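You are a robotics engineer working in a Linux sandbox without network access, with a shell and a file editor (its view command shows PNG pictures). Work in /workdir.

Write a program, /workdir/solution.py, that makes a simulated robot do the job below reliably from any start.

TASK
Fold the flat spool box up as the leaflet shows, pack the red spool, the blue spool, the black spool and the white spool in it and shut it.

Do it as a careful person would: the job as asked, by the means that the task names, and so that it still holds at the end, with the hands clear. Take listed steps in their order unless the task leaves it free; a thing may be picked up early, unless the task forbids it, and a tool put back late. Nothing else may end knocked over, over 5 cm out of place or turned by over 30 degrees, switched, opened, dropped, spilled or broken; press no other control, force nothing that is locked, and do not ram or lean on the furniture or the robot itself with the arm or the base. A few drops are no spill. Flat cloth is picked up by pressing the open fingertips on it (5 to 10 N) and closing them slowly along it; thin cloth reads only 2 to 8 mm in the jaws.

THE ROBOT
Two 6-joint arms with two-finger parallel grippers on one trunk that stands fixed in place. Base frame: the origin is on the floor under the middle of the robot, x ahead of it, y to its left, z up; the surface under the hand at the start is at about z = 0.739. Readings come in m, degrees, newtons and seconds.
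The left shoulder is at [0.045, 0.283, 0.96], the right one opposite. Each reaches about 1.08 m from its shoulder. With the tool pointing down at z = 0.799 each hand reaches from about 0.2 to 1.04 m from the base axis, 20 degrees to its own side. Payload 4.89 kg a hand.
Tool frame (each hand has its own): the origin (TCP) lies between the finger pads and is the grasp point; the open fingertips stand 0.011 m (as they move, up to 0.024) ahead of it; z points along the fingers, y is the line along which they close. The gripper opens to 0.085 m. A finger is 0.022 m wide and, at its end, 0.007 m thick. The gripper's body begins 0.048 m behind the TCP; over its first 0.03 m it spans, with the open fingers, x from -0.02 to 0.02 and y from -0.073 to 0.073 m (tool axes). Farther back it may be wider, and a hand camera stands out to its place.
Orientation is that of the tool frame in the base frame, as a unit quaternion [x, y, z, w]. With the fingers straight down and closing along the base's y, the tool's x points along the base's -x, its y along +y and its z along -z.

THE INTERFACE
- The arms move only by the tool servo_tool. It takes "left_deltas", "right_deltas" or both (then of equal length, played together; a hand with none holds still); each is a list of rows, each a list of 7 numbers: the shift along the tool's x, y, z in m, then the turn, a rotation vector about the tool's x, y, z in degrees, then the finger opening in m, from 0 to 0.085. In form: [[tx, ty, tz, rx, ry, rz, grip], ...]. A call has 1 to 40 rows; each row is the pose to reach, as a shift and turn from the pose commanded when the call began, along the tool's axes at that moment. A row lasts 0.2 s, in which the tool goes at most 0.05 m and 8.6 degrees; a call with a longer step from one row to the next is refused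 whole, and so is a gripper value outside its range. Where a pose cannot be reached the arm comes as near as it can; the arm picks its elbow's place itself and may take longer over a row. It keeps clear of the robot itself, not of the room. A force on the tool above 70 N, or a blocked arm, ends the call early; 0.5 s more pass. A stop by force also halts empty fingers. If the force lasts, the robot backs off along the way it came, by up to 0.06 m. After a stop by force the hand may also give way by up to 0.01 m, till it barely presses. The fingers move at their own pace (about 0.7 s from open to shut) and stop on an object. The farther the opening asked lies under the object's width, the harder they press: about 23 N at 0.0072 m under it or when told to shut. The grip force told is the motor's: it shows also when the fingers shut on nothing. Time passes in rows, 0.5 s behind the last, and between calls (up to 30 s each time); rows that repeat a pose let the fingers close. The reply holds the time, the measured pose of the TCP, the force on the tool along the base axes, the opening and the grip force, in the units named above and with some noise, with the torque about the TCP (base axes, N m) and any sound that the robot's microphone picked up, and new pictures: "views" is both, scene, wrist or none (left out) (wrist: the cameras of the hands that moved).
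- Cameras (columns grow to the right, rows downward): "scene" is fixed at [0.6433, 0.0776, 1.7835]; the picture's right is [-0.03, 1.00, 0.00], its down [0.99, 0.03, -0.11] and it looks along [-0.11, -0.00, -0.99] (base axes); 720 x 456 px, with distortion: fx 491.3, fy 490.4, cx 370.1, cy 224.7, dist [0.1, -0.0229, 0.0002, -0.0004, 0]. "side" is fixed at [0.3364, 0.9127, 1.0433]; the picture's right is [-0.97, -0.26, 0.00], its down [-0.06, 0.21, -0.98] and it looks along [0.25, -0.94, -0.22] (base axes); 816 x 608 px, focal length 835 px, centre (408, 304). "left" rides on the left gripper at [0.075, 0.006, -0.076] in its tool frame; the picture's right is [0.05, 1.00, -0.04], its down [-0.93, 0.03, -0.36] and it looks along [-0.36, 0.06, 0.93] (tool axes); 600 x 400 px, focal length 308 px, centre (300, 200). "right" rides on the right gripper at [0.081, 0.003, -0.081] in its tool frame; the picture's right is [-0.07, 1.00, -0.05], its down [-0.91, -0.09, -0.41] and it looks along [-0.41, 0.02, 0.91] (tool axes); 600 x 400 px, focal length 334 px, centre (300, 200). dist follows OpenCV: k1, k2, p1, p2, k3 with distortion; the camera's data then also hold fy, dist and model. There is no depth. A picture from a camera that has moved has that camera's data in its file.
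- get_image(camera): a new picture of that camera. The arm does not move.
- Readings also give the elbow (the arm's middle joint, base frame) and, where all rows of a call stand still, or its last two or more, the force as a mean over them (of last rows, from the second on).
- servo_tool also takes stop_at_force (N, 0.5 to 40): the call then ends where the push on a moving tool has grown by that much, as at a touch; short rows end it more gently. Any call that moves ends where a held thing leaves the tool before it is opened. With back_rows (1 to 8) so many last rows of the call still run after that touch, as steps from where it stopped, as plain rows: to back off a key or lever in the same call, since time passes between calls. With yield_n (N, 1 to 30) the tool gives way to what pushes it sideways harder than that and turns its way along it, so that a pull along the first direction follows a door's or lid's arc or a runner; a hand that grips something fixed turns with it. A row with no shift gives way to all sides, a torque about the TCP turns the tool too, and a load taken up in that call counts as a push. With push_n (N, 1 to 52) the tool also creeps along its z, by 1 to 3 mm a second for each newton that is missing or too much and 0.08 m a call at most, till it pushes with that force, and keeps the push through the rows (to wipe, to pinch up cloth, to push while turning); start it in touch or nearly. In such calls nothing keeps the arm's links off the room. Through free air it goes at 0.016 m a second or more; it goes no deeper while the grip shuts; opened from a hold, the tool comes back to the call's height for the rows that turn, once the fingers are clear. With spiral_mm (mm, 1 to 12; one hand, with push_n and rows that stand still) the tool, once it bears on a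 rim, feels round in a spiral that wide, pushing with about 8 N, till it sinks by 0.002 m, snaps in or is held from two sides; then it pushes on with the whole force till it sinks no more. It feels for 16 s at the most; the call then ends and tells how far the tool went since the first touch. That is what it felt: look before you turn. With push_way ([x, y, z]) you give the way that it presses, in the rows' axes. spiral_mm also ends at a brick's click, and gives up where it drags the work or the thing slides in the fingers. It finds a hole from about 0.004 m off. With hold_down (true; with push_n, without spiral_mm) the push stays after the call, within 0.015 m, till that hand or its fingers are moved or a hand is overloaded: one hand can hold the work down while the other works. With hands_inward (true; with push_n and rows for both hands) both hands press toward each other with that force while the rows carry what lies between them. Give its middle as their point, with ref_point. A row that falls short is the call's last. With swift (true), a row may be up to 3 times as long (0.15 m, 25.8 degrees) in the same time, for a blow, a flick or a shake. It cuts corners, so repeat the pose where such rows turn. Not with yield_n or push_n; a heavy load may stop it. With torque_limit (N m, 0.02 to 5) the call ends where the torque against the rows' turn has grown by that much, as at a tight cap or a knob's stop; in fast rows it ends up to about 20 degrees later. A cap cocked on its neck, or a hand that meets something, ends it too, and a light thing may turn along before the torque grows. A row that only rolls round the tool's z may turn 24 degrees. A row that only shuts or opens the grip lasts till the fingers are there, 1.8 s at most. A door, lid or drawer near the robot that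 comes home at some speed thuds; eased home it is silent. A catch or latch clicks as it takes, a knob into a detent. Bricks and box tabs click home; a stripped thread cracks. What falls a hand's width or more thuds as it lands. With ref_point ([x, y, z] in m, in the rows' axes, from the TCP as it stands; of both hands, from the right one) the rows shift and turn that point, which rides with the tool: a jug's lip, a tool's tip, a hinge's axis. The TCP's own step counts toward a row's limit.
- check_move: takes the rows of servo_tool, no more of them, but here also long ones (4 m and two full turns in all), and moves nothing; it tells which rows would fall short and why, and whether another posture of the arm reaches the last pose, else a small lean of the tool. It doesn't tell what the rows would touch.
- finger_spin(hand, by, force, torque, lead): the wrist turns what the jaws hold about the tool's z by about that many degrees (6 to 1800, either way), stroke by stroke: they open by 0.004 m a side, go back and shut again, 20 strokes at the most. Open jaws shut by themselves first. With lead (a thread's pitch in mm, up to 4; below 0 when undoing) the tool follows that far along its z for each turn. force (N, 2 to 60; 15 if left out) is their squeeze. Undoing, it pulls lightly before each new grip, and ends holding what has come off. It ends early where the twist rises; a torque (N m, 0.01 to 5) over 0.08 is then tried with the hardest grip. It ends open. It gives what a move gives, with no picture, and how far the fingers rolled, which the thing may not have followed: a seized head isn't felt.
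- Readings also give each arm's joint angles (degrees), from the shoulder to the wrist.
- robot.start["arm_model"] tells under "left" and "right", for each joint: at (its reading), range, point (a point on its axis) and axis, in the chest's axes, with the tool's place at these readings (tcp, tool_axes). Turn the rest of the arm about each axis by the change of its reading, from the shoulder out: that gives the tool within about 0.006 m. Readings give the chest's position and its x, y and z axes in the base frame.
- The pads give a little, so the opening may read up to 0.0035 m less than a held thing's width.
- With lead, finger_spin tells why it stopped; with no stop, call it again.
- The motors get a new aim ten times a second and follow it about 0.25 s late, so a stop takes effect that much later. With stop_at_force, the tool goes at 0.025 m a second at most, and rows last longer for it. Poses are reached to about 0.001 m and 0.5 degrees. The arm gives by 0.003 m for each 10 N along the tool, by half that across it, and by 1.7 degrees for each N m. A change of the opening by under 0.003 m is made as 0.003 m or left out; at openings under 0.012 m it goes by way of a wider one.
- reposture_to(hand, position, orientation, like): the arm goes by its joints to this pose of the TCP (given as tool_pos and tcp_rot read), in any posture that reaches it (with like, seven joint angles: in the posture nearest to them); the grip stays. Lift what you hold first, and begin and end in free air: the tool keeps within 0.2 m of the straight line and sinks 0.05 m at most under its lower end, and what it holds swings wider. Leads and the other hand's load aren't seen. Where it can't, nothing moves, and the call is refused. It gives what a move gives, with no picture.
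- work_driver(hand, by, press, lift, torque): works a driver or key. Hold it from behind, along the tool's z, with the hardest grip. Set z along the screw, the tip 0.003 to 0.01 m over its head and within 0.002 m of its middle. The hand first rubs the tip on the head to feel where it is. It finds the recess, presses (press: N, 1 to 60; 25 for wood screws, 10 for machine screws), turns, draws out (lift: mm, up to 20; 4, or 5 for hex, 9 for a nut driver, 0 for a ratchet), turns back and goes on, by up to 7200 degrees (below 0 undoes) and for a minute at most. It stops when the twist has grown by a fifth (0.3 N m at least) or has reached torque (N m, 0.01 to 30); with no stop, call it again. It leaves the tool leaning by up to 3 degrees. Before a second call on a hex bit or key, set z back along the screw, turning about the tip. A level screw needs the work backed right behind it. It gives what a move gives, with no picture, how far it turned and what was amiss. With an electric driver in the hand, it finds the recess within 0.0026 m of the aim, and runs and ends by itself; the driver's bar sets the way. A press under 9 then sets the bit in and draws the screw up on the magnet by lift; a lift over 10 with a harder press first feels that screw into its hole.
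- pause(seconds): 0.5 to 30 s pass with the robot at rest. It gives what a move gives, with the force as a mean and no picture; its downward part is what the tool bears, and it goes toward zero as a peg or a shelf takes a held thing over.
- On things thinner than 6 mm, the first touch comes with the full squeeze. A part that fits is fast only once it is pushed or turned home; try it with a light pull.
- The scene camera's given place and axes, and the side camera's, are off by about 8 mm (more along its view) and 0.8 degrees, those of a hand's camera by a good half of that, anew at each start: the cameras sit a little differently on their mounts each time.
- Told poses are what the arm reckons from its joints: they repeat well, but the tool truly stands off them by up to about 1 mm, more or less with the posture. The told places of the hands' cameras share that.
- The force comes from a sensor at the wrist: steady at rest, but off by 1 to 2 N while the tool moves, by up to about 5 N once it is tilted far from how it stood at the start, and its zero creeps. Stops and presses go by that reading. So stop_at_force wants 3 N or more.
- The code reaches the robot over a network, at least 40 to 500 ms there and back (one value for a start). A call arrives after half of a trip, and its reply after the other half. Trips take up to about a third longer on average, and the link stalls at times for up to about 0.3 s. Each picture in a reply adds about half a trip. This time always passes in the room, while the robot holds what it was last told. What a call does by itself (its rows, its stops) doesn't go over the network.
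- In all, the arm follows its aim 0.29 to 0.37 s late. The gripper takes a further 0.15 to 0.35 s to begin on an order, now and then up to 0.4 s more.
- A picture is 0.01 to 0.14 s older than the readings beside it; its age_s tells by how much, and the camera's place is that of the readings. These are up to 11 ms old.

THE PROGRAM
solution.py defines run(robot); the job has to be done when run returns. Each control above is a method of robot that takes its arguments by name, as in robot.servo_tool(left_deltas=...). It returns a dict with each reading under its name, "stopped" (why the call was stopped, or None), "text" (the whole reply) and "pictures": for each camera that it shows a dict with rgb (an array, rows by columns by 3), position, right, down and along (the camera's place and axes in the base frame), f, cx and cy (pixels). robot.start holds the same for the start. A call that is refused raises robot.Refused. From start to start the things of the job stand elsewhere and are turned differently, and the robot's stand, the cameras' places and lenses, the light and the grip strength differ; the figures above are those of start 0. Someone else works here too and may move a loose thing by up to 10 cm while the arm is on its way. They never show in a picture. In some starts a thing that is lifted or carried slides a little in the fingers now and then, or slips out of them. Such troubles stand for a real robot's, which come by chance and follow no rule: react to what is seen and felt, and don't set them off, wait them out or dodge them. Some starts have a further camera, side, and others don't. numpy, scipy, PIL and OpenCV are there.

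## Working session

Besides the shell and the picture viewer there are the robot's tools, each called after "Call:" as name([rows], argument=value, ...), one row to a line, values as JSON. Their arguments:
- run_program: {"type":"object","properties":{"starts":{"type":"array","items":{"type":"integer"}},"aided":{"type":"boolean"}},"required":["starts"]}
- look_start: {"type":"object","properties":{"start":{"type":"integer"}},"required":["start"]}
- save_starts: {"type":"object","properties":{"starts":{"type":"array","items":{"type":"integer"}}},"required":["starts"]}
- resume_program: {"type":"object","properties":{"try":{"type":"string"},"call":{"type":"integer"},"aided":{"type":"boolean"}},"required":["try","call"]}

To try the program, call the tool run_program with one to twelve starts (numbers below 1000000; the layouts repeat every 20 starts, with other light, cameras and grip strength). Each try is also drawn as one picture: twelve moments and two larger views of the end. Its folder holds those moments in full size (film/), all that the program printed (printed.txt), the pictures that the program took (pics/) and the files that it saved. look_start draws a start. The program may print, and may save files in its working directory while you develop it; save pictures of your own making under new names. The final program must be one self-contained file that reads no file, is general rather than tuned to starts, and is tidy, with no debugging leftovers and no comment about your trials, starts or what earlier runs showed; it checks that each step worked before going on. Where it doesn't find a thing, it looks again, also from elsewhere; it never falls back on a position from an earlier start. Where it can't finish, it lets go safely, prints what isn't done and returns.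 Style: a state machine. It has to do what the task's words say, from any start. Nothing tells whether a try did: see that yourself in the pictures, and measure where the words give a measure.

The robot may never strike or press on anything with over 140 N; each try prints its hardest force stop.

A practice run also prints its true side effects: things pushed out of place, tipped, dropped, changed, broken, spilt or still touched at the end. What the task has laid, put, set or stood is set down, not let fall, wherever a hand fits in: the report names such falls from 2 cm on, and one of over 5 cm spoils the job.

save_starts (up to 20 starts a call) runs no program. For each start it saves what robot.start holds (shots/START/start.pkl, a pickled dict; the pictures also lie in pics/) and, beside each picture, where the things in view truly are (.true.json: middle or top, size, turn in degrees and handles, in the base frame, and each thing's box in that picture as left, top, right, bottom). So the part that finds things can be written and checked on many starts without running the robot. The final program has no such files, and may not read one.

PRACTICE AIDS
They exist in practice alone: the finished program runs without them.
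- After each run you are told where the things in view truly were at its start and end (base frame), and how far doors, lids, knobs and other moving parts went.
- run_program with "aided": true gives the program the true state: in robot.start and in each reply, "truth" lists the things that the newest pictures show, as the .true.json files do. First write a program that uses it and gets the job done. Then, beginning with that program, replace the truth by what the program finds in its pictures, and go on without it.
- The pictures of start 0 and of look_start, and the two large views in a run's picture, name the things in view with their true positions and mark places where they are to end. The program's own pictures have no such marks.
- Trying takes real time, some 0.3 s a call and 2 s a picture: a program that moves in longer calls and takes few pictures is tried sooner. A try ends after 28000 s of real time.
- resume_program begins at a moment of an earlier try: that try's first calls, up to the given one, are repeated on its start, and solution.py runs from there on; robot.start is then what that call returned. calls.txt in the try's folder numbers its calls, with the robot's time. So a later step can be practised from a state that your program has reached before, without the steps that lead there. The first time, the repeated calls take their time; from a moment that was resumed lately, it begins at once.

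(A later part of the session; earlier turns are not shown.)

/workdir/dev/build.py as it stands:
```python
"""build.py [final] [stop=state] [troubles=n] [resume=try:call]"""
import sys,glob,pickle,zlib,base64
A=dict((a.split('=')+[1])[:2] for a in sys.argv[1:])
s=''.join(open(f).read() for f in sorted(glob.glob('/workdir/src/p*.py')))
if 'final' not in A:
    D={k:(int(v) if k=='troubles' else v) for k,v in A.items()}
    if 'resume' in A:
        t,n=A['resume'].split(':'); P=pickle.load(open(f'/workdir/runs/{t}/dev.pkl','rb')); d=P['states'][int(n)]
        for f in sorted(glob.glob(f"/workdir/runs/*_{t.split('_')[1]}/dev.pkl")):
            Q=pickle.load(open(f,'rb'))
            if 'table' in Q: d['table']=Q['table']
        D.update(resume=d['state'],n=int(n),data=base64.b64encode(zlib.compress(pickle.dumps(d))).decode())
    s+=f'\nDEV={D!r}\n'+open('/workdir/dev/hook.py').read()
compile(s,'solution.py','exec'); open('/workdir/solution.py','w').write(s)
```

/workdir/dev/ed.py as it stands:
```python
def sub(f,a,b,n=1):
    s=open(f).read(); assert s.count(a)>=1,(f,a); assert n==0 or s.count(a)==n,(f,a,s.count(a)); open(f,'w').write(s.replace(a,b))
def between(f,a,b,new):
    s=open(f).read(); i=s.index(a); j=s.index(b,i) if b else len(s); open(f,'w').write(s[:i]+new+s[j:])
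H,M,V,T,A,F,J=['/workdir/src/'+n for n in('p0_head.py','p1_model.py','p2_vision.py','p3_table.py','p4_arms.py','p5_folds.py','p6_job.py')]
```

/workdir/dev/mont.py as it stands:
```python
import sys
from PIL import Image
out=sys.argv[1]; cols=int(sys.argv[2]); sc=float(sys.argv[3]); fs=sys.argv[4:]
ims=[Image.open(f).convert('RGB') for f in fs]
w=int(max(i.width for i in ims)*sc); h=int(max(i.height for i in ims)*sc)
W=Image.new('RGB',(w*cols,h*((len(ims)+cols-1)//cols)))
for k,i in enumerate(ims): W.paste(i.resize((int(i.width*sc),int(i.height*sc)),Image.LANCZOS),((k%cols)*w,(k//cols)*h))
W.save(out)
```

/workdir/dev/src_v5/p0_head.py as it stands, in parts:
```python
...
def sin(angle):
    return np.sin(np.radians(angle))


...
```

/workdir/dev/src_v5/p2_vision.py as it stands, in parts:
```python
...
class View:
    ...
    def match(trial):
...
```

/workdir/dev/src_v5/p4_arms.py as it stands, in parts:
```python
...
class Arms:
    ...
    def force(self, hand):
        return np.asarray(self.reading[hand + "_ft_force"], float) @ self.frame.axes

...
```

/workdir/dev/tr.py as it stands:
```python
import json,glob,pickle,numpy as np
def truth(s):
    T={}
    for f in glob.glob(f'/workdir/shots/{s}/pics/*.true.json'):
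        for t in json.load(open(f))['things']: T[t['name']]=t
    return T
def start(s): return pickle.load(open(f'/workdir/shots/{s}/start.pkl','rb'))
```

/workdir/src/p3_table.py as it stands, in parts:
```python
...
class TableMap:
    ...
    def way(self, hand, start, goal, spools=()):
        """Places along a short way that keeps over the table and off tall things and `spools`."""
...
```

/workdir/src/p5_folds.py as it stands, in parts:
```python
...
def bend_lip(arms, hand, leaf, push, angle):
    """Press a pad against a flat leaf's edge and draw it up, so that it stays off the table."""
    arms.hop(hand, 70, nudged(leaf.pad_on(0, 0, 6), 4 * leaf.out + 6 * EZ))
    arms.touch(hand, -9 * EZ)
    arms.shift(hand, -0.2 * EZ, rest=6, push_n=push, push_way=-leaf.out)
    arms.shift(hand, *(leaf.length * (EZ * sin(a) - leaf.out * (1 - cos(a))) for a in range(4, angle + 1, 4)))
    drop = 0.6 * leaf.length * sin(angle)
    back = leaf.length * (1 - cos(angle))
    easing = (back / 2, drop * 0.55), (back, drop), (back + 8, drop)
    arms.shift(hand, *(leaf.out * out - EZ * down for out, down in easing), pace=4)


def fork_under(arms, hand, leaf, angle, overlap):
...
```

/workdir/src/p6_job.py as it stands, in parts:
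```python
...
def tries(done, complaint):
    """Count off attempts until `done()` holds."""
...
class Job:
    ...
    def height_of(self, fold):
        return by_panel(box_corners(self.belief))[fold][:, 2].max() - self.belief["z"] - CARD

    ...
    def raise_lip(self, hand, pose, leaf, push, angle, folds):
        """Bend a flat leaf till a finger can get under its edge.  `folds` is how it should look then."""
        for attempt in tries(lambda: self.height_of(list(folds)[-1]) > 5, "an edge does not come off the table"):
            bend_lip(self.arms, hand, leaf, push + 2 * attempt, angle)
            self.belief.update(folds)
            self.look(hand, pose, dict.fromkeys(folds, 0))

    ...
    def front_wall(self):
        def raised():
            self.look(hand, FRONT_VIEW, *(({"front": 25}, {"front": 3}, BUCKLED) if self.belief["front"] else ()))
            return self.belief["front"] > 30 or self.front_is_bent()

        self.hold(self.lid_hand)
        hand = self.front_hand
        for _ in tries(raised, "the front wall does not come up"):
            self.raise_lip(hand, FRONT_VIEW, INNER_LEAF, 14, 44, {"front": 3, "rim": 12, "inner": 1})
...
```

View /workdir/runs/045_start100/film.png

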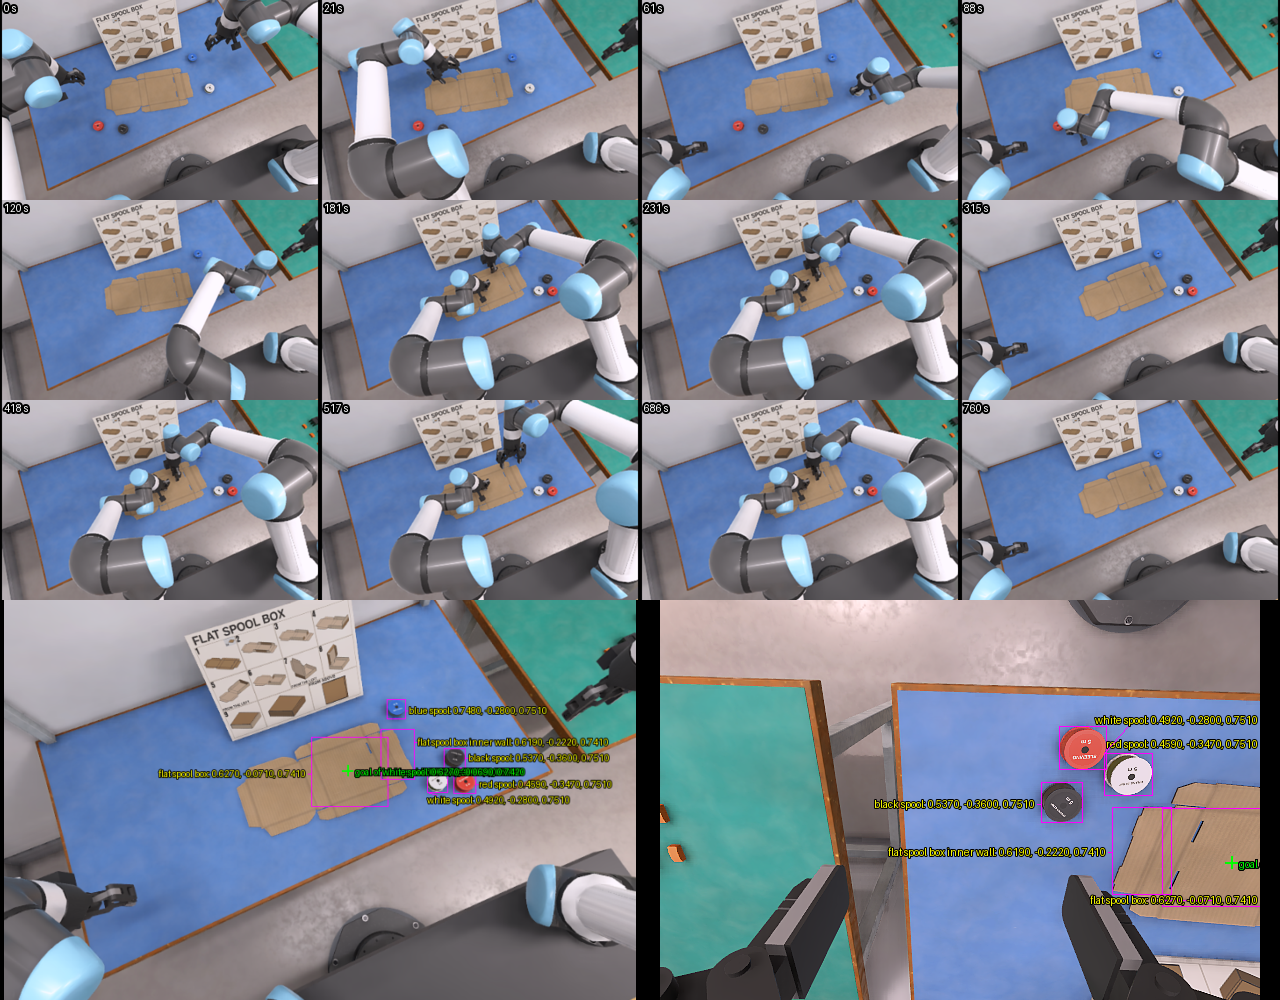

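```bash
cd /workdir; ls runs/045_start100 runs/045_start100/pics | head -120 | tr '\n' ' '; sed -n '60,130p' runs/045_start100/calls.txt | cut -c1-150
```

```text
runs/045_start100: calls.txt film film.png pics printed.txt solution.py  runs/045_start100/pics: 000_left.json 000_left.png 000_right.json 000_right.png 000_scene.json 000_scene.png 000_side.json 000_side.png 002_scene.json 002_scene.png 004_left.json 004_left.png 005_right.json 005_right.png 007_left.json 007_left.png 009_right.json 009_right.png 013_left.json 013_left.png 015_left.json 015_left.png 018_left.json 018_left.png 020_left.json 020_left.png 024_right.json 024_right.png 027_right.json 027_right.png 029_right.json 029_right.png 032_right.json 032_right.png 035_right.json 035_right.png 046_right.json 046_right.png 058_right.json 058_right.png 071_left.json 071_left.png 083_left.json 083_left.png 098_left.json 098_left.png 099_left.json 099_left.png 105_right.json 105_right.png 114_right.json 114_right.png 123_right.json 123_right.png 132_right.json 132_right.png 141_right.json 141_right.png 149_right.json 149_right.png 156_scene.json 156_scene.png 158_left.json 158_left.png 159_right.json 159_right.png 161_left.json 161_left.png 162_right.json 162_right.png 165_left.json 165_left.png 171_right.json 171_right.png 179_right.json 179_right.png 187_right.json 187_right.png 195_right.json 195_right.png 203_right.json 203_right.png 209_scene.json 209_scene.png 211_left.json 211_left.png 212_right.json 212_right.png 214_left.json 214_left.png 215_right.json 215_right.png 218_left.json 218_left.png 224_right.json 224_right.png 232_right.json 232_right.png 240_right.json 240_right.png 247_right.json 247_right.png 255_right.json 255_right.png 262_scene.json 262_scene.png 264_left.json 264_left.png 265_right.json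 265_right.png 267_left.json 60 120.1 s servo_tool
61 122.8 s servo_tool
62 124.2 s servo_tool
63 125.7 s servo_tool
64 130.2 s servo_tool
65 130.3 s get_image
66 134.3 s servo_tool
67 139.5 s servo_tool
68 141.8 s servo_tool
69 146.1 s servo_tool
70 148.3 s servo_tool
71 150.4 s servo_tool
72 154.8 s servo_tool
73 156.1 s servo_tool
74 157.8 s servo_tool
75 162.6 s servo_tool
76 165.7 s servo_tool
77 165.8 s get_image
78 166.0 s get_image
79 168.8 s servo_tool
80 170.2 s servo_tool
81 172.1 s servo_tool
82 176.7 s servo_tool
83 176.8 s get_image
84 181.0 s servo_tool
85 182.3 s servo_tool
86 184.4 s servo_tool
87 186.7 s servo_tool
88 188.9 s servo_tool
89 193.4 s servo_tool
90 193.5 s get_image
91 197.7 s servo_tool
92 198.6 s servo_tool
93 204.2 s servo_tool
94 214.8 s pause
95 217.5 s servo_tool
96 222.0 s servo_tool
97 222.1 s get_image
98 226.0 s servo_tool
99 226.9 s servo_tool
100 231.5 s servo_tool
101 242.1 s pause
102 244.8 s servo_tool
103 249.3 s servo_tool
104 249.4 s get_image
105 253.4 s servo_tool
106 254.4 s servo_tool
107 258.7 s servo_tool
108 269.3 s pause
109 272.0 s servo_tool
110 276.5 s servo_tool
111 276.6 s get_image
112 280.7 s servo_tool
113 281.6 s servo_tool
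114 286.0 s servo_tool
115 296.6 s pause
116 299.3 s servo_tool
117 303.8 s servo_tool
118 303.9 s get_image
119 305.4 s servo_tool
120 306.9 s servo_tool
121 308.9 s servo_tool
122 310.6 s servo_tool
123 315.3 s servo_tool
124 315.4 s get_image
125 318.8 s servo_tool
126 318.9 s get_image
127 319.0 s get_image
128 321.6 s servo_tool
129 321.7 s get_image
130 321.8 s get_image
```

```bash
cd /workdir && P=runs/045_start100/pics; python3 dev/mont.py /tmp/m.png 2 1 $P/105_right.png $P/114_right.png $P/123_right.png $P/099_left.png; cat dev/core.py
```

```text
import glob
for f in sorted(glob.glob('/workdir/src/p*.py')): exec(compile(open(f).read(),f,'exec'))
np.set_printoptions(precision=2,suppress=True,linewidth=200)
import json,pickle,time,sys
from tr import *
def load(f):
    d=json.load(open(f[:-4]+'.json')); d['rgb']=cv2.imread(f)[...,::-1].copy(); return View(f[:-4].split('_')[-1],d)
def overlay(v,b,k=1):
    im=cv2.resize(v.rgb[...,::-1].astype(np.uint8),None,fx=k,fy=k)
    def px(p):
        return (cv2.projectPoints(np.column_stack([p/v.focal,np.ones(len(p))]),np.zeros(3),np.zeros(3),v.lens,v.distortion)[0][:,0]+.5)*k
    if v.edge is not None and len(v.edge):
        for p in px(v.edge): cv2.circle(im,tuple(map(int,p)),1,(0,0,255),-1)
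    for p in px(np.clip(silhouette(v.ideal(b,box_corners(b)))[0],-700,700)): cv2.circle(im,tuple(map(int,p)),0,(0,255,0),-1)
    return im
def grid(ims,cols,f='/workdir/dev/m0.png',k=1):
    h=max(i.shape[0] for i in ims); w=max(i.shape[1] for i in ims); n=-(-len(ims)//cols)
    M=np.zeros((h*n,w*cols,3),np.uint8)
    for j,i in enumerate(ims): M[j//cols*h:j//cols*h+i.shape[0],j%cols*w:j%cols*w+i.shape[1]]=i
    cv2.imwrite(f,cv2.resize(M,None,fx=k,fy=k,interpolation=cv2.INTER_AREA))
def flatplot(V,b,f='/workdir/dev/m0.png',k=3.6):
    im=np.full((int(270*k),int(520*k),3),255,np.uint8); F=box_frame(b)
    px=lambda p:(int((p[1]+185)*k*16),int((p[0]+135)*k*16))
    for n,_,_,_,P in PANELS: cv2.polylines(im,[np.array([px(p) for p in P[:len(P)//2]])],True,(0,0,0),1,cv2.LINE_AA,4)
    for j,v in enumerate(V):
        c,A=v.pose(b); r=np.column_stack([v.edge/v.focal,np.ones(len(v.edge))])@A.T
        n=v.edge_normal@A[:,:2].T; z=b['z']+3*((n[:,:2]*r[:,:2]).sum(1)>0)
        p=F.from_base(c+r*((z-c[2])/r[:,2])[:,None]); col=tuple(map(int,cv2.cvtColor(np.uint8([[[j*180//len(V),255,220]]]),cv2.COLOR_HSV2BGR)[0,0]))
        for q in p: cv2.circle(im,px(q),16,col,-1,cv2.LINE_AA,4)
    cv2.imwrite(f,im)
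def true_pose(T):
    T={n.replace('flat spool box ',''):t for n,t in T.items()}
    M={('flat spool box','centre'):0,('left side','pivot'):-81.5,('right side','pivot'):81.5,('front wall','pivot'):-86.6j,('back wall','pivot'):86.6j}
    flat=lambda n:abs(T.get(n,{'now':9})['now'])<2
    if flat('back wall'): M.update({('lid','pivot'):125.7j,('lid','centre'):207.2j,('lid flap','pivot'):288.6j,('left lid wing','pivot'):-77.1+207.2j,('right lid wing','pivot'):77.1+207.2j})
    if flat('front wall'): M.update({('wall top','pivot'):-125.6j,('inner wall','pivot'):-132.1j})
    K=[k for k in M if k[0] in T]
    A=np.array([M[k] for k in K]); B=np.array([T[k[0]][k[1]][:2] for k in K])@[1000,1000j]
    y=np.radians(T['flat spool box']['yaw'])
    a=np.angle(np.sum((B-B.mean())*np.conj(A-A.mean()))+57**2*np.exp(1j*y)); c=B.mean()-A.mean()*np.exp(1j*a)
    return np.array([c.real,c.imag,np.degrees(a)])
def pics(d): return [f for f in sorted(glob.glob(d+'/pics/*.png')) if '/000_' not in f]
def looks(d):
    """(call, view, belief before, args, belief after, truth) of each look of a try"""
    D=pickle.load(open(d+'/dev.pkl','rb')); pal=[s['palettes'] for s in D['states'].values()][-1]
    N=[int(l.split()[0]) for l in open(d+'/log.txt') if l.split()[3]=='get']; F=dict(zip(N,pics(d)))
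    for n,b0,a,b1,T in D['looks']:
        if n in F:
            v=load(F[n]); v.file=F[n]; yield n,v.sort_pixels(pal[v.camera]),b0,a,b1,T
```

View /tmp/m.png

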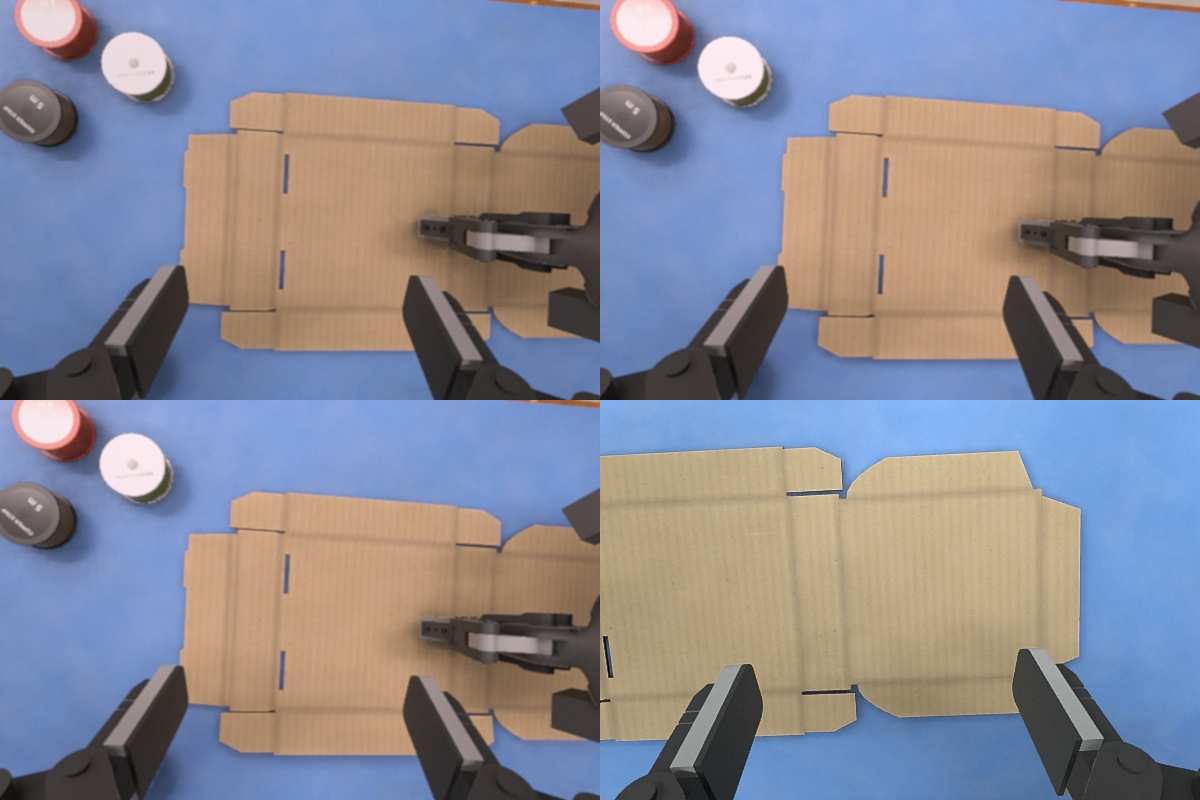

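```bash
cd /workdir && cp solution.py dev/final_v5.py && python3 dev/build.py stop=front_ears
```

```text
(no output)
```

Call:
run_program(starts=[100], aided=true)

```text
start 100: the program ran to its end; ended at 287 s after 121 calls; force stops 0; side effects: reel box is still touched; picture: runs/046_start100/film.png
truly, at the start (base frame, m): flat spool box middle [0.633, 0.008, 0.741], turned -13.0 degrees; red spool middle [0.571, 0.399, 0.751], turned -99.0 degrees; flat spool box inside top [0.633, 0.01, 0.742], turned -13.0 degrees; blue spool middle [0.74, -0.238, 0.751], turned 87.0 degrees; black spool middle [0.503, 0.286, 0.751], turned -131.0 degrees; white spool middle [0.525, -0.241, 0.751], turned -79.0 degrees; flat spool box inner wall middle [0.598, -0.139, 0.741], turned to 0.0 degrees (shut 90.0, open 0.0); flat spool box wall top middle [0.603, -0.117, 0.741], turned to 0.0 degrees (shut 90.0, open 0.0); flat spool box right front ear middle [0.707, -0.119, 0.741], turned to 0.0 degrees (shut 90.0, open 0.0); flat spool box front wall middle [0.609, -0.095, 0.741], turned to -0.0 degrees (shut 90.0, open 0.0); flat spool box lid flap middle [0.702, 0.304, 0.741], turned to 0.0 degrees (shut 90.0, open 0.0); flat spool box left lid wing middle [0.592, 0.234, 0.741], turned to 0.0 degrees (shut 90.0, open 0.0); flat spool box lid middle [0.68, 0.21, 0.741], turned to 0.0 degrees (shut 90.0, open 0.0); flat spool box left front ear middle [0.51, -0.073, 0.741], turned to 0.0 degrees (shut 90.0, open 0.0); flat spool box right lid wing middle [0.77, 0.192, 0.741], turned to 0.0 degrees (shut 90.0, open 0.0); flat spool box right side middle [0.732, -0.015, 0.741], turned to 0.0 degrees (shut 90.0, open 0.0)
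truly, at the end (base frame, m): flat spool box middle [0.622, -0.07, 0.741], turned -1.0 degrees; red spool middle [0.449, -0.347, 0.751], turned -85.0 degrees; flat spool box inside top [0.622, -0.068, 0.742], turned -1.0 degrees; blue spool middle [0.748, -0.28, 0.751], turned 87.0 degrees; black spool middle [0.533, -0.36, 0.751], turned -131.0 degrees; white spool middle [0.491, -0.28, 0.751], turned -79.0 degrees; flat spool box back wall middle [0.623, 0.036, 0.741], turned to 0.0 degrees (shut 90.0, open 0.0); flat spool box right back ear middle [0.71, 0.035, 0.76], turned to -8.2 degrees (shut 90.0, open 0.0); flat spool box left back ear middle [0.535, 0.036, 0.76], turned to -15.1 degrees (shut 90.0, open 0.0); flat spool box left side middle [0.54, -0.069, 0.76], turned to 87.5 degrees (shut 90.0, open 0.0); flat spool box right side middle [0.706, -0.071, 0.76], turned to 85.1 degrees (shut 90.0, open 0.0); flat spool box lid middle [0.624, 0.137, 0.741], turned to -0.0 degrees (shut 90.0, open 0.0); flat spool box right front ear middle [0.708, -0.178, 0.76], turned to -8.2 degrees (shut 90.0, open 0.0); flat spool box front wall middle [0.621, -0.176, 0.741], turned to 0.0 degrees (shut 90.0, open 0.0); flat spool box left lid wing middle [0.533, 0.141, 0.741], turned to 0.0 degrees (shut 90.0, open 0.0); flat spool box right lid wing middle [0.716, 0.139, 0.741], turned to 0.0 degrees (shut 90.0, open 0.0)
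truly, parts that move: flat spool box inner wall turns from 90 (shut) to 0 (open) degrees: 0 at the start, 0 to 0 on the way, -0 at the end; flat spool box wall top turns from 90 (shut) to 0 (open) degrees: 0 at the start, 0 to 0 on the way, -0 at the end; flat spool box right front ear turns from 90 (shut) to 0 (open) degrees: 0 at the start, -21 to 0 on the way, -8.2 at the end; flat spool box front wall turns from 90 (shut) to 0 (open) degrees: -0 at the start, -0 to -0 on the way, 0 at the end; flat spool box lid flap turns from 90 (shut) to 0 (open) degrees: 0 at the start, 0 to 0 on the way, 0 at the end; flat spool box left lid wing turns from 90 (shut) to 0 (open) degrees: 0 at the start, 0 to 0 on the way, 0 at the end; flat spool box lid turns from 90 (shut) to 0 (open) degrees: 0 at the start, 0 to 0.1 on the way, -0 at the end; flat spool box left front ear turns from 90 (shut) to 0 (open) degrees: 0 at the start, -32.1 to 0 on the way, -15.1 at the end
8, 0.81), 'bla': (503, 283, 1.14), 'whi': (525, -241, 1.19)} [620. -70. 360.]
== clear call 26 t 42
== place call 63 t 126
65 look sup[588, 'c0.88'] err[-0.3 0.7 0.2] at[633.2 7.8 346.7]
77 look sup[472, 'c0.81'] err[-0.3 0.6 0. ] at[619.6 -70. 360.1]
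== sides call 77 t 166
78 look sup[471, 'c0.81'] err[-0.4 0.5 0. ] at[619.7 -69.9 360.1]
83 look sup[398, 'c0.83'] err[-0.7 1.1 -0. ] at[620.6 -70.5 360. ]
90 look sup[402, 402, 'c0.82'] err[-0.8 1.1 0. ] at[620.5 -70.7 359.6] side+=6/6
97 look sup[392, 392, 'c0.82'] err[-0.9 0.8 0.1] at[620.3 -70.8 359.2] side+=18/19
104 look sup[345, 288, 287, 'c0.71'] err[-0.6 1.2 0. ] at[620.2 -71.1 359. ] side+=85/85 frontE+=-14/-8 backE+=-15/-8
105 look sup[346, 'c0.71'] err[-0.6 1.2 0. ] at[620.2 -71.1 359. ]
112 look sup[349, 349, 'c0.71'] err[-1. 1. -0.1] at[622.8 -70.8 359.5] frontE+=-12/-8 side-=14/12
119 look sup[355, 232, 226, 'c0.77'] err[-0.8 0.9 0. ] at[623. -70.7 359.4] frontE+=-10/-8 side-=88/88 frontE-=-15 backE-=-14/-15
end 119 286.7
............................................................................................................................................................................................................................................................................................................................................................................................................................................................................................................................................................................................................................................................................................................................................................................................................................................................................................................................................................................................................................................................................................................................................................................................................................................................................................................................................................................................................................................................................................................................................................
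```

```bash
cd /workdir && sed -n '78,119p' runs/046_start100/log.txt | cut -c1-170; python3 - <<'E'
import glob,re
for k in ('side\+','side-','flap'):
    out=[]
    for d in sorted(glob.glob('runs/0[34]*')):
        try: t=open(d+'/printed.txt').read()
        except: continue
        if k=='flap': t=t.split('== wings')[0]
        v=re.findall(r' '+k+r'=(-?\d+)(?:/(-?\d+))?',t)
        s=[]
        for a,b in v:
            s.append(a+('/'+b if b and b!=a else ''))
            if int(a)>75: break
        if len(s)>1 or k=='flap' and s: out.append(d[5:].replace('_start',':')+' '+','.join(s))
    print(k,' | '.join(out))
E
```

```text
78 166 look get  
79 169 hold ser l[-0.2 54.5 14.1] F[-2. 0.4 0.9] g0.0  
80 171 hold ser l[-0.1 54.3 4.9] F[-1.7 0.4 1.4] g0.0 stopped in row 1 (left hand): the force on the tool changed  
81 173 hold ser l[ 0.2 54.2 3.3] F[-12.4 3.5 35.6] g0.0  
82 177 look ser r[ 12.3 -79.1 164.8] F[-1.5 -0.2 0.9] g85.2 H[-11 3 33]  
83 177 look get  
84 182 bend_lip ser r[105.7 -20.2 7.7] F[-0.3 -0.1 0.5] g40.0 H[-8 4 35]  
85 183 bend_lip ser r[105.3 -20.3 2.4] F[-0.6 -0.3 1.9] g40.0 H[-8 4 34] stopped in row 1 (right hand): the force on the tool changed 
86 185 bend_lip ser r[ 96.8 -21.3 4.5] F[15.3 0.9 -0.2] g43.6 H[-9 4 35]  
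87 187 bend_lip ser r[ 84.7 -21. 22.5] F[-0.1 -0.6 -0.2] g40.4 H[-9 3 34]  
88 190 bend_lip ser r[ 99.2 -20.9 10.6] F[-0.6 -0.3 0.4] g40.4 H[-9 4 35]  
89 194 look ser r[ 8.6 -78.6 162.3] F[-1.2 0.2 0.9] g85.2 H[-9 2 34]  
90 194 look get  
91 198 bend_lip ser r[105.3 -20.6 8.5] F[-0.4 0.1 0.8] g39.6 H[-8 2 34]  
92 200 bend_lip ser r[105.6 -20.2 2. ] F[0.1 0.2 1.4] g39.6 H[-8 2 34] stopped in row 1 (right hand): the force on the tool changed 
93 202 bend_lip ser r[ 96. -20.8 5. ] F[17. -0.4 0.8] g43.6 H[-9 1 35]  
94 204 bend_lip ser r[ 87.4 -20.8 24.6] F[10.9 -0.1 2.3] g42.4 H[-9 2 35]  
95 207 bend_lip ser r[ 97.8 -19.7 10.1] F[-0.4 -0.3 0.5] g40.4 H[-9 1 35]  
96 211 look ser r[ 8.4 -78.8 162. ] F[-1.2 0.3 0.9] g84.8 H[-8 1 34]  
97 211 look get  
98 216 fork_under ser r[107.7 -20.2 16. ] F[-1. -0.2 0.9] g40.0 H[-8 1 34]  
99 216 fork_under ser r[107. -19.4 10.5] F[-1.6 -0.2 0.9] g40.0 H[-8 1 35]  
100 222 fold_side ser r[ 41. -19.5 25.3] F[ 6. -0.5 11. ] g41.6 H[-8 1 34]  
101 233 fold_side pau l[-0.1 54.5 3.4] F[-8.3 1.7 34.4] g0.0 r[ 40.2 -19.7 24.3] F[ 4.5 -0.6 9.4] g41.6  
102 235 fold_side ser r[ 73.6 -19.4 34.2] F[-1.6 0.1 0.6] g40.0 H[-8 1 34]  
103 240 look ser r[ 12.3 -79.5 164.5] F[-1.6 0.4 0.7] g85.2 H[-8 1 34]  
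104 240 look get  
105 240 look get  
106 244 bend_lip ser r[-104.5 -20. 7.9] F[ 0.2 -0.2 -0.5] g40.4 H[-7 1 34]  
107 246 bend_lip ser r[-105.4 -20.1 2.3] F[ 0.1 -0.5 0.1] g40.4 H[-7 1 34] stopped in row 1 (right hand): the force on the tool changed 
108 248 bend_lip ser r[-97.5 -20.7 1.9] F[-16. -0.3 2.2] g43.6 H[-5 1 33]  
109 250 bend_lip ser r[-90.7 -21. 21.9] F[-14.4 -3.1 1.1] g43.2 H[-3 0 32]  
110 253 bend_lip ser r[-99.9 -20.1 10.2] F[ 0.5 0. -0.1] g40.0 H[-3 1 33]  
111 258 look ser r[ 14.8 -79.3 166.5] F[-1.2 0.2 1. ] g85.2 H[-3 1 33]  
112 258 look get  
113 262 fork_under ser r[-106.9 -19.2 15.1] F[ 0.1 0.1 -0.3] g40.0 H[-3 1 33]  
114 263 fork_under ser r[-107.2 -19.5 10.8] F[-0.2 -0.2 0.4] g40.0 H[-3 1 33]  
115 269 fold_side ser r[-39.3 -20. 25.5] F[-8.9 -1.7 14.9] g42.0 H[-3 1 34]  
116 279 fold_side pau l[ 0.2 54.9 3.4] F[-2.5 1.8 35.2] g0.0 r[-38.5 -19.8 24.3] F[-6.6 -1. 11.6] g41.6  
117 282 fold_side ser r[-73.8 -20.1 34. ] F[ 0.9 -0.1 -0.2] g40.0 H[-3 2 35]  
118 287 look ser r[ 12.4 -80.5 164.2] F[-1.5 0.5 1.3] g85.2 H[-3 1 35]  
119 287 look get  
side\+ 031:16 9/8,86 | 033:19 13/12,87/86 | 033:5 10,87/86 | 034:0 14/12,86/85 | 034:1 13,86/85 | 034:12 8/9,86/84 | 034:2 9/8,86 | 034:3 8,87/86 | 034:4 12,87/86 | 034:5 7,22/20,87/86 | 034:7 9/8,87/86 | 034:8 12,87/86 | 036:10 14/13,87/85 | 036:11 12,86/84 | 036:21 19/12,87/86 | 036:22 13,87/86 | 036:23 8,87/86 | 036:24 14/13,88/86 | 036:28 13,86/85 | 036:37 11/10,86/85 | 036:6 15/13,86/85 | 036:9 12,87/85 | 042:13 13/12,87/86 | 042:22 12,87/86 | 042:25 12/8,86/85 | 042:28 11/12,87/86 | 042:31 7/8,18,87/85 | 043:13 13,87/86 | 043:14 13,86/85 | 043:15 14/13,87/86 | 043:18 14/13,86 | 046:100 6,18/19,85
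side- 031:16 14/11,88 | 033:19 13/12,91/90 | 033:5 15/11,89 | 034:0 13/12,89 | 034:1 13/11,88/87 | 034:12 13/11,88 | 034:2 7/6,20/16,89/88 | 034:3 12/11,88/87 | 034:4 13/11,88/87 | 034:5 15/12,88/87 | 034:7 11/7,88/87 | 034:8 13/12,89/88 | 036:10 14/12,88 | 036:11 15/12,88/87 | 036:21 15/12,88/87 | 036:22 12/11,90/89 | 036:23 14/11,88 | 036:24 13/12,87 | 036:28 14/11,90/89 | 036:37 12/11,88/87 | 036:6 15/11,88 | 036:9 13/12,87 | 042:13 9/12,88/87 | 042:22 13/12,90 | 042:25 6,19/15,90/89 | 042:28 13/12,89/88 | 042:31 12,89 | 043:13 12/11,87 | 043:14 13/11,88/87 | 043:15 14/12,89 | 043:18 13/12,87 | 046:100 14/12,88
flap 032:16 17,20 | 033:19 19,23 | 033:5 10,18 | 034:0 19,21 | 034:1 18,20 | 034:12 19,20 | 034:4 15,20 | 034:7 14,19 | 035:12 87/83 | 036:10 19,21 | 036:21 16,20 | 036:23 16,20 | 036:24 17,20 | 036:37 16,20 | 036:6 19,21 | 036:9 19,21 | 042:13 19,21 | 042:22 15,20 | 042:25 18,21 | 042:28 18,21 | 042:31 18,21 | 043:13 20 | 043:14 19,21 | 043:15 20,22 | 043:18 20<stdin>:2: SyntaxWarning: invalid escape sequence '\+'
```

```bash
cd /workdir && python3 - <<'E'
import glob,re,numpy as np
R={}
for d in sorted(glob.glob('runs/0[34]*')):
    try: L=open(d+'/log.txt').read().split('\n'); P=open(d+'/printed.txt').read().split('\n')
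    except: continue
    for i,l in enumerate(L):
        if ' bend_lip ' in l and 'stopped in row 1' in l and i+3<len(L) and ' bend_lip ' in L[i+2]:
            g=lambda l:[np.array(x.split(),float) for x in re.search(r'[lr]\[(.*?)\] F\[(.*?)\]',l).groups()]
            (p0,f0),(p1,f1),(p2,f2)=g(l),g(L[i+1]),g(L[i+2])
            ax=0 if abs(p0[0])>80 else 1; sg=np.sign(p0[ax]); n=int(l.split()[0])
            kind={(0,1):'side+',(0,-1):'side-',(1,1):'flap',(1,-1):'rim'}[ax,sg]
            lk=next((q for q in P if re.match(r'\d+ look',q) and int(q.split()[0])>n),'')
            m=re.search(' '+re.escape(kind)+r'=(\S+)',lk)
            R.setdefault(kind,[]).append(f"{f1[ax]*sg:.0f}>{f2[ax]*sg:.0f} dz{p1[2]-p0[2]:.1f}:{m[1] if m else '?'}")
for k,v in R.items(): print(k,' | '.join(v))
E
```

```text
side+ 15>-0 dz1.5:9/8 | 15>10 dz1.8:13/12 | 16>11 dz2.5:10/10 | 15>11 dz1.7:14/12 | 16>12 dz1.4:13/13 | 17>11 dz1.5:8/9 | 16>0 dz0.8:9/8 | 15>2 dz1.1:8/8 | 16>11 dz2.1:12/12 | 16>0 dz2.1:7/7 | 19>11 dz3.0:22/20 | 16>-0 dz1.8:9/8 | 16>11 dz1.9:12/12 | 15>12 dz1.4:14/13 | 16>12 dz1.9:12/12 | 15>12 dz1.3:19/12 | 16>12 dz1.1:13/13 | 16>0 dz1.5:8/8 | 17>12 dz1.6:14/13 | 16>12 dz1.7:13/13 | 16>11 dz1.6:11/10 | 15>12 dz1.8:15/13 | 16>10 dz1.6:12/12 | 15>12 dz1.8:13/12 | 16>12 dz1.5:12/12 | 18>-0 dz2.2:12/8 | 16>12 dz0.7:11/12 | 16>1 dz1.7:7/8 | 16>10 dz2.5:18/18 | 15>11 dz2.2:13/13 | 17>11 dz1.8:13/13 | 15>11 dz1.6:14/13 | 16>12 dz1.8:14/13 | 15>-0 dz2.1:6/6 | 17>11 dz3.0:18/19
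side- 16>12 dz-0.4:14/11 | 15>13 dz-0.6:13/12 | 14>12 dz-0.4:15/11 | 16>14 dz-0.4:13/12 | 14>13 dz0.0:13/11 | 15>13 dz-0.1:13/11 | 15>1 dz-0.1:7/6 | 17>13 dz-0.3:20/16 | 15>13 dz-0.3:12/11 | 16>14 dz-0.2:13/11 | 16>13 dz-0.2:15/12 | 16>-0 dz-0.3:11/7 | 15>13 dz-0.2:13/12 | 15>14 dz-0.1:14/12 | 15>13 dz-0.7:15/12 | 15>13 dz-0.6:15/12 | 15>13 dz-0.1:12/11 | 15>13 dz-0.2:14/11 | 15>13 dz-0.4:13/12 | 15>12 dz-0.6:14/11 | 15>1 dz-0.2:? | 16>14 dz-0.7:12/11 | 16>13 dz-0.2:15/11 | 15>12 dz-0.2:13/12 | 16>14 dz-0.4:9/12 | 14>12 dz-0.2:13/12 | 16>0 dz-0.4:6/6 | 17>12 dz-0.1:19/15 | 15>12 dz-0.3:13/12 | 15>14 dz-0.6:12/12 | 15>13 dz-0.5:12/11 | 15>14 dz-0.2:13/11 | 15>13 dz-0.5:14/12 | 15>14 dz-0.3:13/12 | 16>14 dz-0.4:14/12
rim 13>9 dz-0.3:? | 14>8 dz0.3:17 | 12>9 dz-0.1:15 | 14>9 dz0.1:16 | 13>9 dz-0.3:17 | 14>8 dz0.4:20 | 13>9 dz0.1:19 | 12>10 dz-0.2:14 | 13>9 dz0.0:14 | 13>9 dz0.2:14 | 14>9 dz0.1:14 | 13>9 dz-0.1:18 | 13>8 dz0.3:17 | 12>9 dz0.1:17 | 14>9 dz-0.4:14 | 14>9 dz-0.3:15 | 13>9 dz-0.2:16 | 14>9 dz-0.1:14 | 12>9 dz0.0:16 | 12>9 dz-0.1:18 | 13>9 dz-0.2:16 | 13>9 dz0.1:15 | 13>8 dz-0.2:16 | 15>9 dz-0.3:16 | 14>8 dz0.3:15 | 13>9 dz0.3:16 | 13>8 dz-0.1:15 | 13>8 dz-0.2:18 | 14>9 dz0.0:16 | 13>8 dz-0.1:16 | 14>9 dz0.0:17
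flap 14>10 dz-0.4:17 | 14>9 dz0.1:19 | 14>-0 dz-0.3:10 | 14>11 dz0.0:19 | 14>10 dz0.0:18 | 14>11 dz0.2:19 | 15>11 dz0.0:15 | 15>10 dz0.0:14 | 14>10 dz0.0:19 | 15>10 dz-0.1:16 | 16>10 dz0.3:16 | 15>11 dz0.0:17 | 14>10 dz-0.2:16 | 15>10 dz-0.4:19 | 15>10 dz-0.2:19 | 14>11 dz-0.4:19 | 14>10 dz-0.1:15 | 14>11 dz-0.1:18 | 15>11 dz0.1:18 | 14>11 dz-0.4:18 | 15>10 dz-0.2:20 | 14>11 dz-0.3:19 | 15>11 dz0.2:20 | 15>10 dz-0.3:20
```

```bash
cd /workdir && cat > /tmp/e.py <<'E'
exec(open('dev/ed.py').read())
sub(F,'''    """Press a pad against a flat leaf's edge and draw it up, so that it stays off the table."""
''','''    """Press a pad against a flat leaf's edge and draw it up off the table.  False if it slipped off on the way."""
''')
sub(F,'''    drop = 0.6 * leaf.length * sin(angle)
''','''    held = arms.force(hand) @ leaf.out > 4
    drop = 0.6 * leaf.length * sin(angle)
''')
sub(F,'''for out, down in easing), pace=4)
''','''for out, down in easing), pace=4)
    return held
''')
sub(J,'''        for attempt in tries(lambda: self.height_of(list(folds)[-1]) > 5, "an edge does not come off the table"):
            bend_lip(self.arms, hand, leaf, push + 2 * attempt, angle)
''','''        def raised():
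            return self.height_of(list(folds)[-1]) > (5 if fully_bent else 11)

        fully_bent = False
        for attempt in tries(raised, "an edge does not come off the table"):
            fully_bent = bend_lip(self.arms, hand, leaf, push + 2 * attempt, angle)
''')
E
python3 /tmp/e.py; grep -n "\.force(" src/*.py; ls runs/045_start106/pics/*.png | head -50 | xargs -n1 basename | tr '\n' ' '
```

```text
src/p5_folds.py:37:    held = arms.force(hand) @ leaf.out > 4
000_left.png 000_right.png 000_scene.png 000_side.png 002_scene.png 004_left.png 005_right.png 008_left.png 009_right.png 013_left.png 016_left.png 018_left.png 021_left.png 025_right.png 027_right.png 030_right.png 032_right.png 035_right.png 048_left.png 061_left.png 074_right.png 081_right.png 084_right.png 086_right.png 088_right.png 091_right.png 095_scene.png 097_left.png 098_right.png 100_left.png 101_right.png 105_right.png 117_left.png 132_left.png 133_left.png 139_right.png 147_right.png 156_right.png 157_right.png 165_right.png 174_right.png 176_right.png 183_right.png 184_right.png 191_right.png 193_right.png 201_right.png 208_right.png 209_right.png 232_right.png 
```

```bash
cd /workdir && P=runs/045_start106/pics; python3 dev/mont.py /tmp/m.png 3 0.66 $P/061_left.png $P/074_right.png $P/081_right.png $P/084_right.png $P/086_right.png $P/088_right.png $P/091_right.png $P/095_scene.png $P/105_right.png
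```

```text
(no output)
```

View /tmp/m.png

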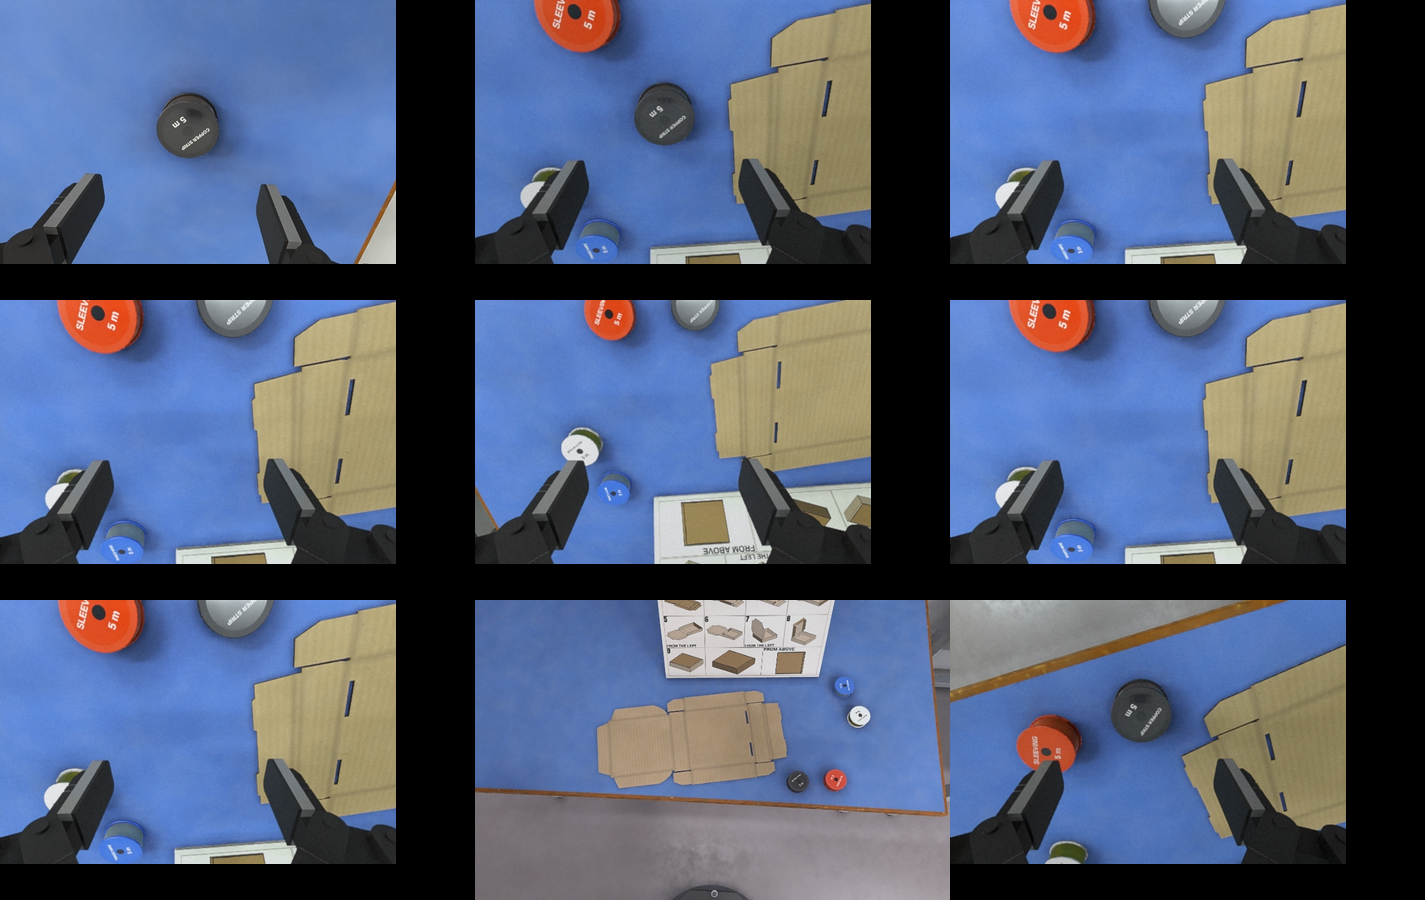

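```bash
cd /workdir && python3 dev/build.py final; awk 'length>120{print FILENAME": "FNR": "length}' solution.py; rm -rf dev/src_v6; cp -r src dev/src_v6; cp solution.py dev/final_v6.py
```

```text
(no output)
```

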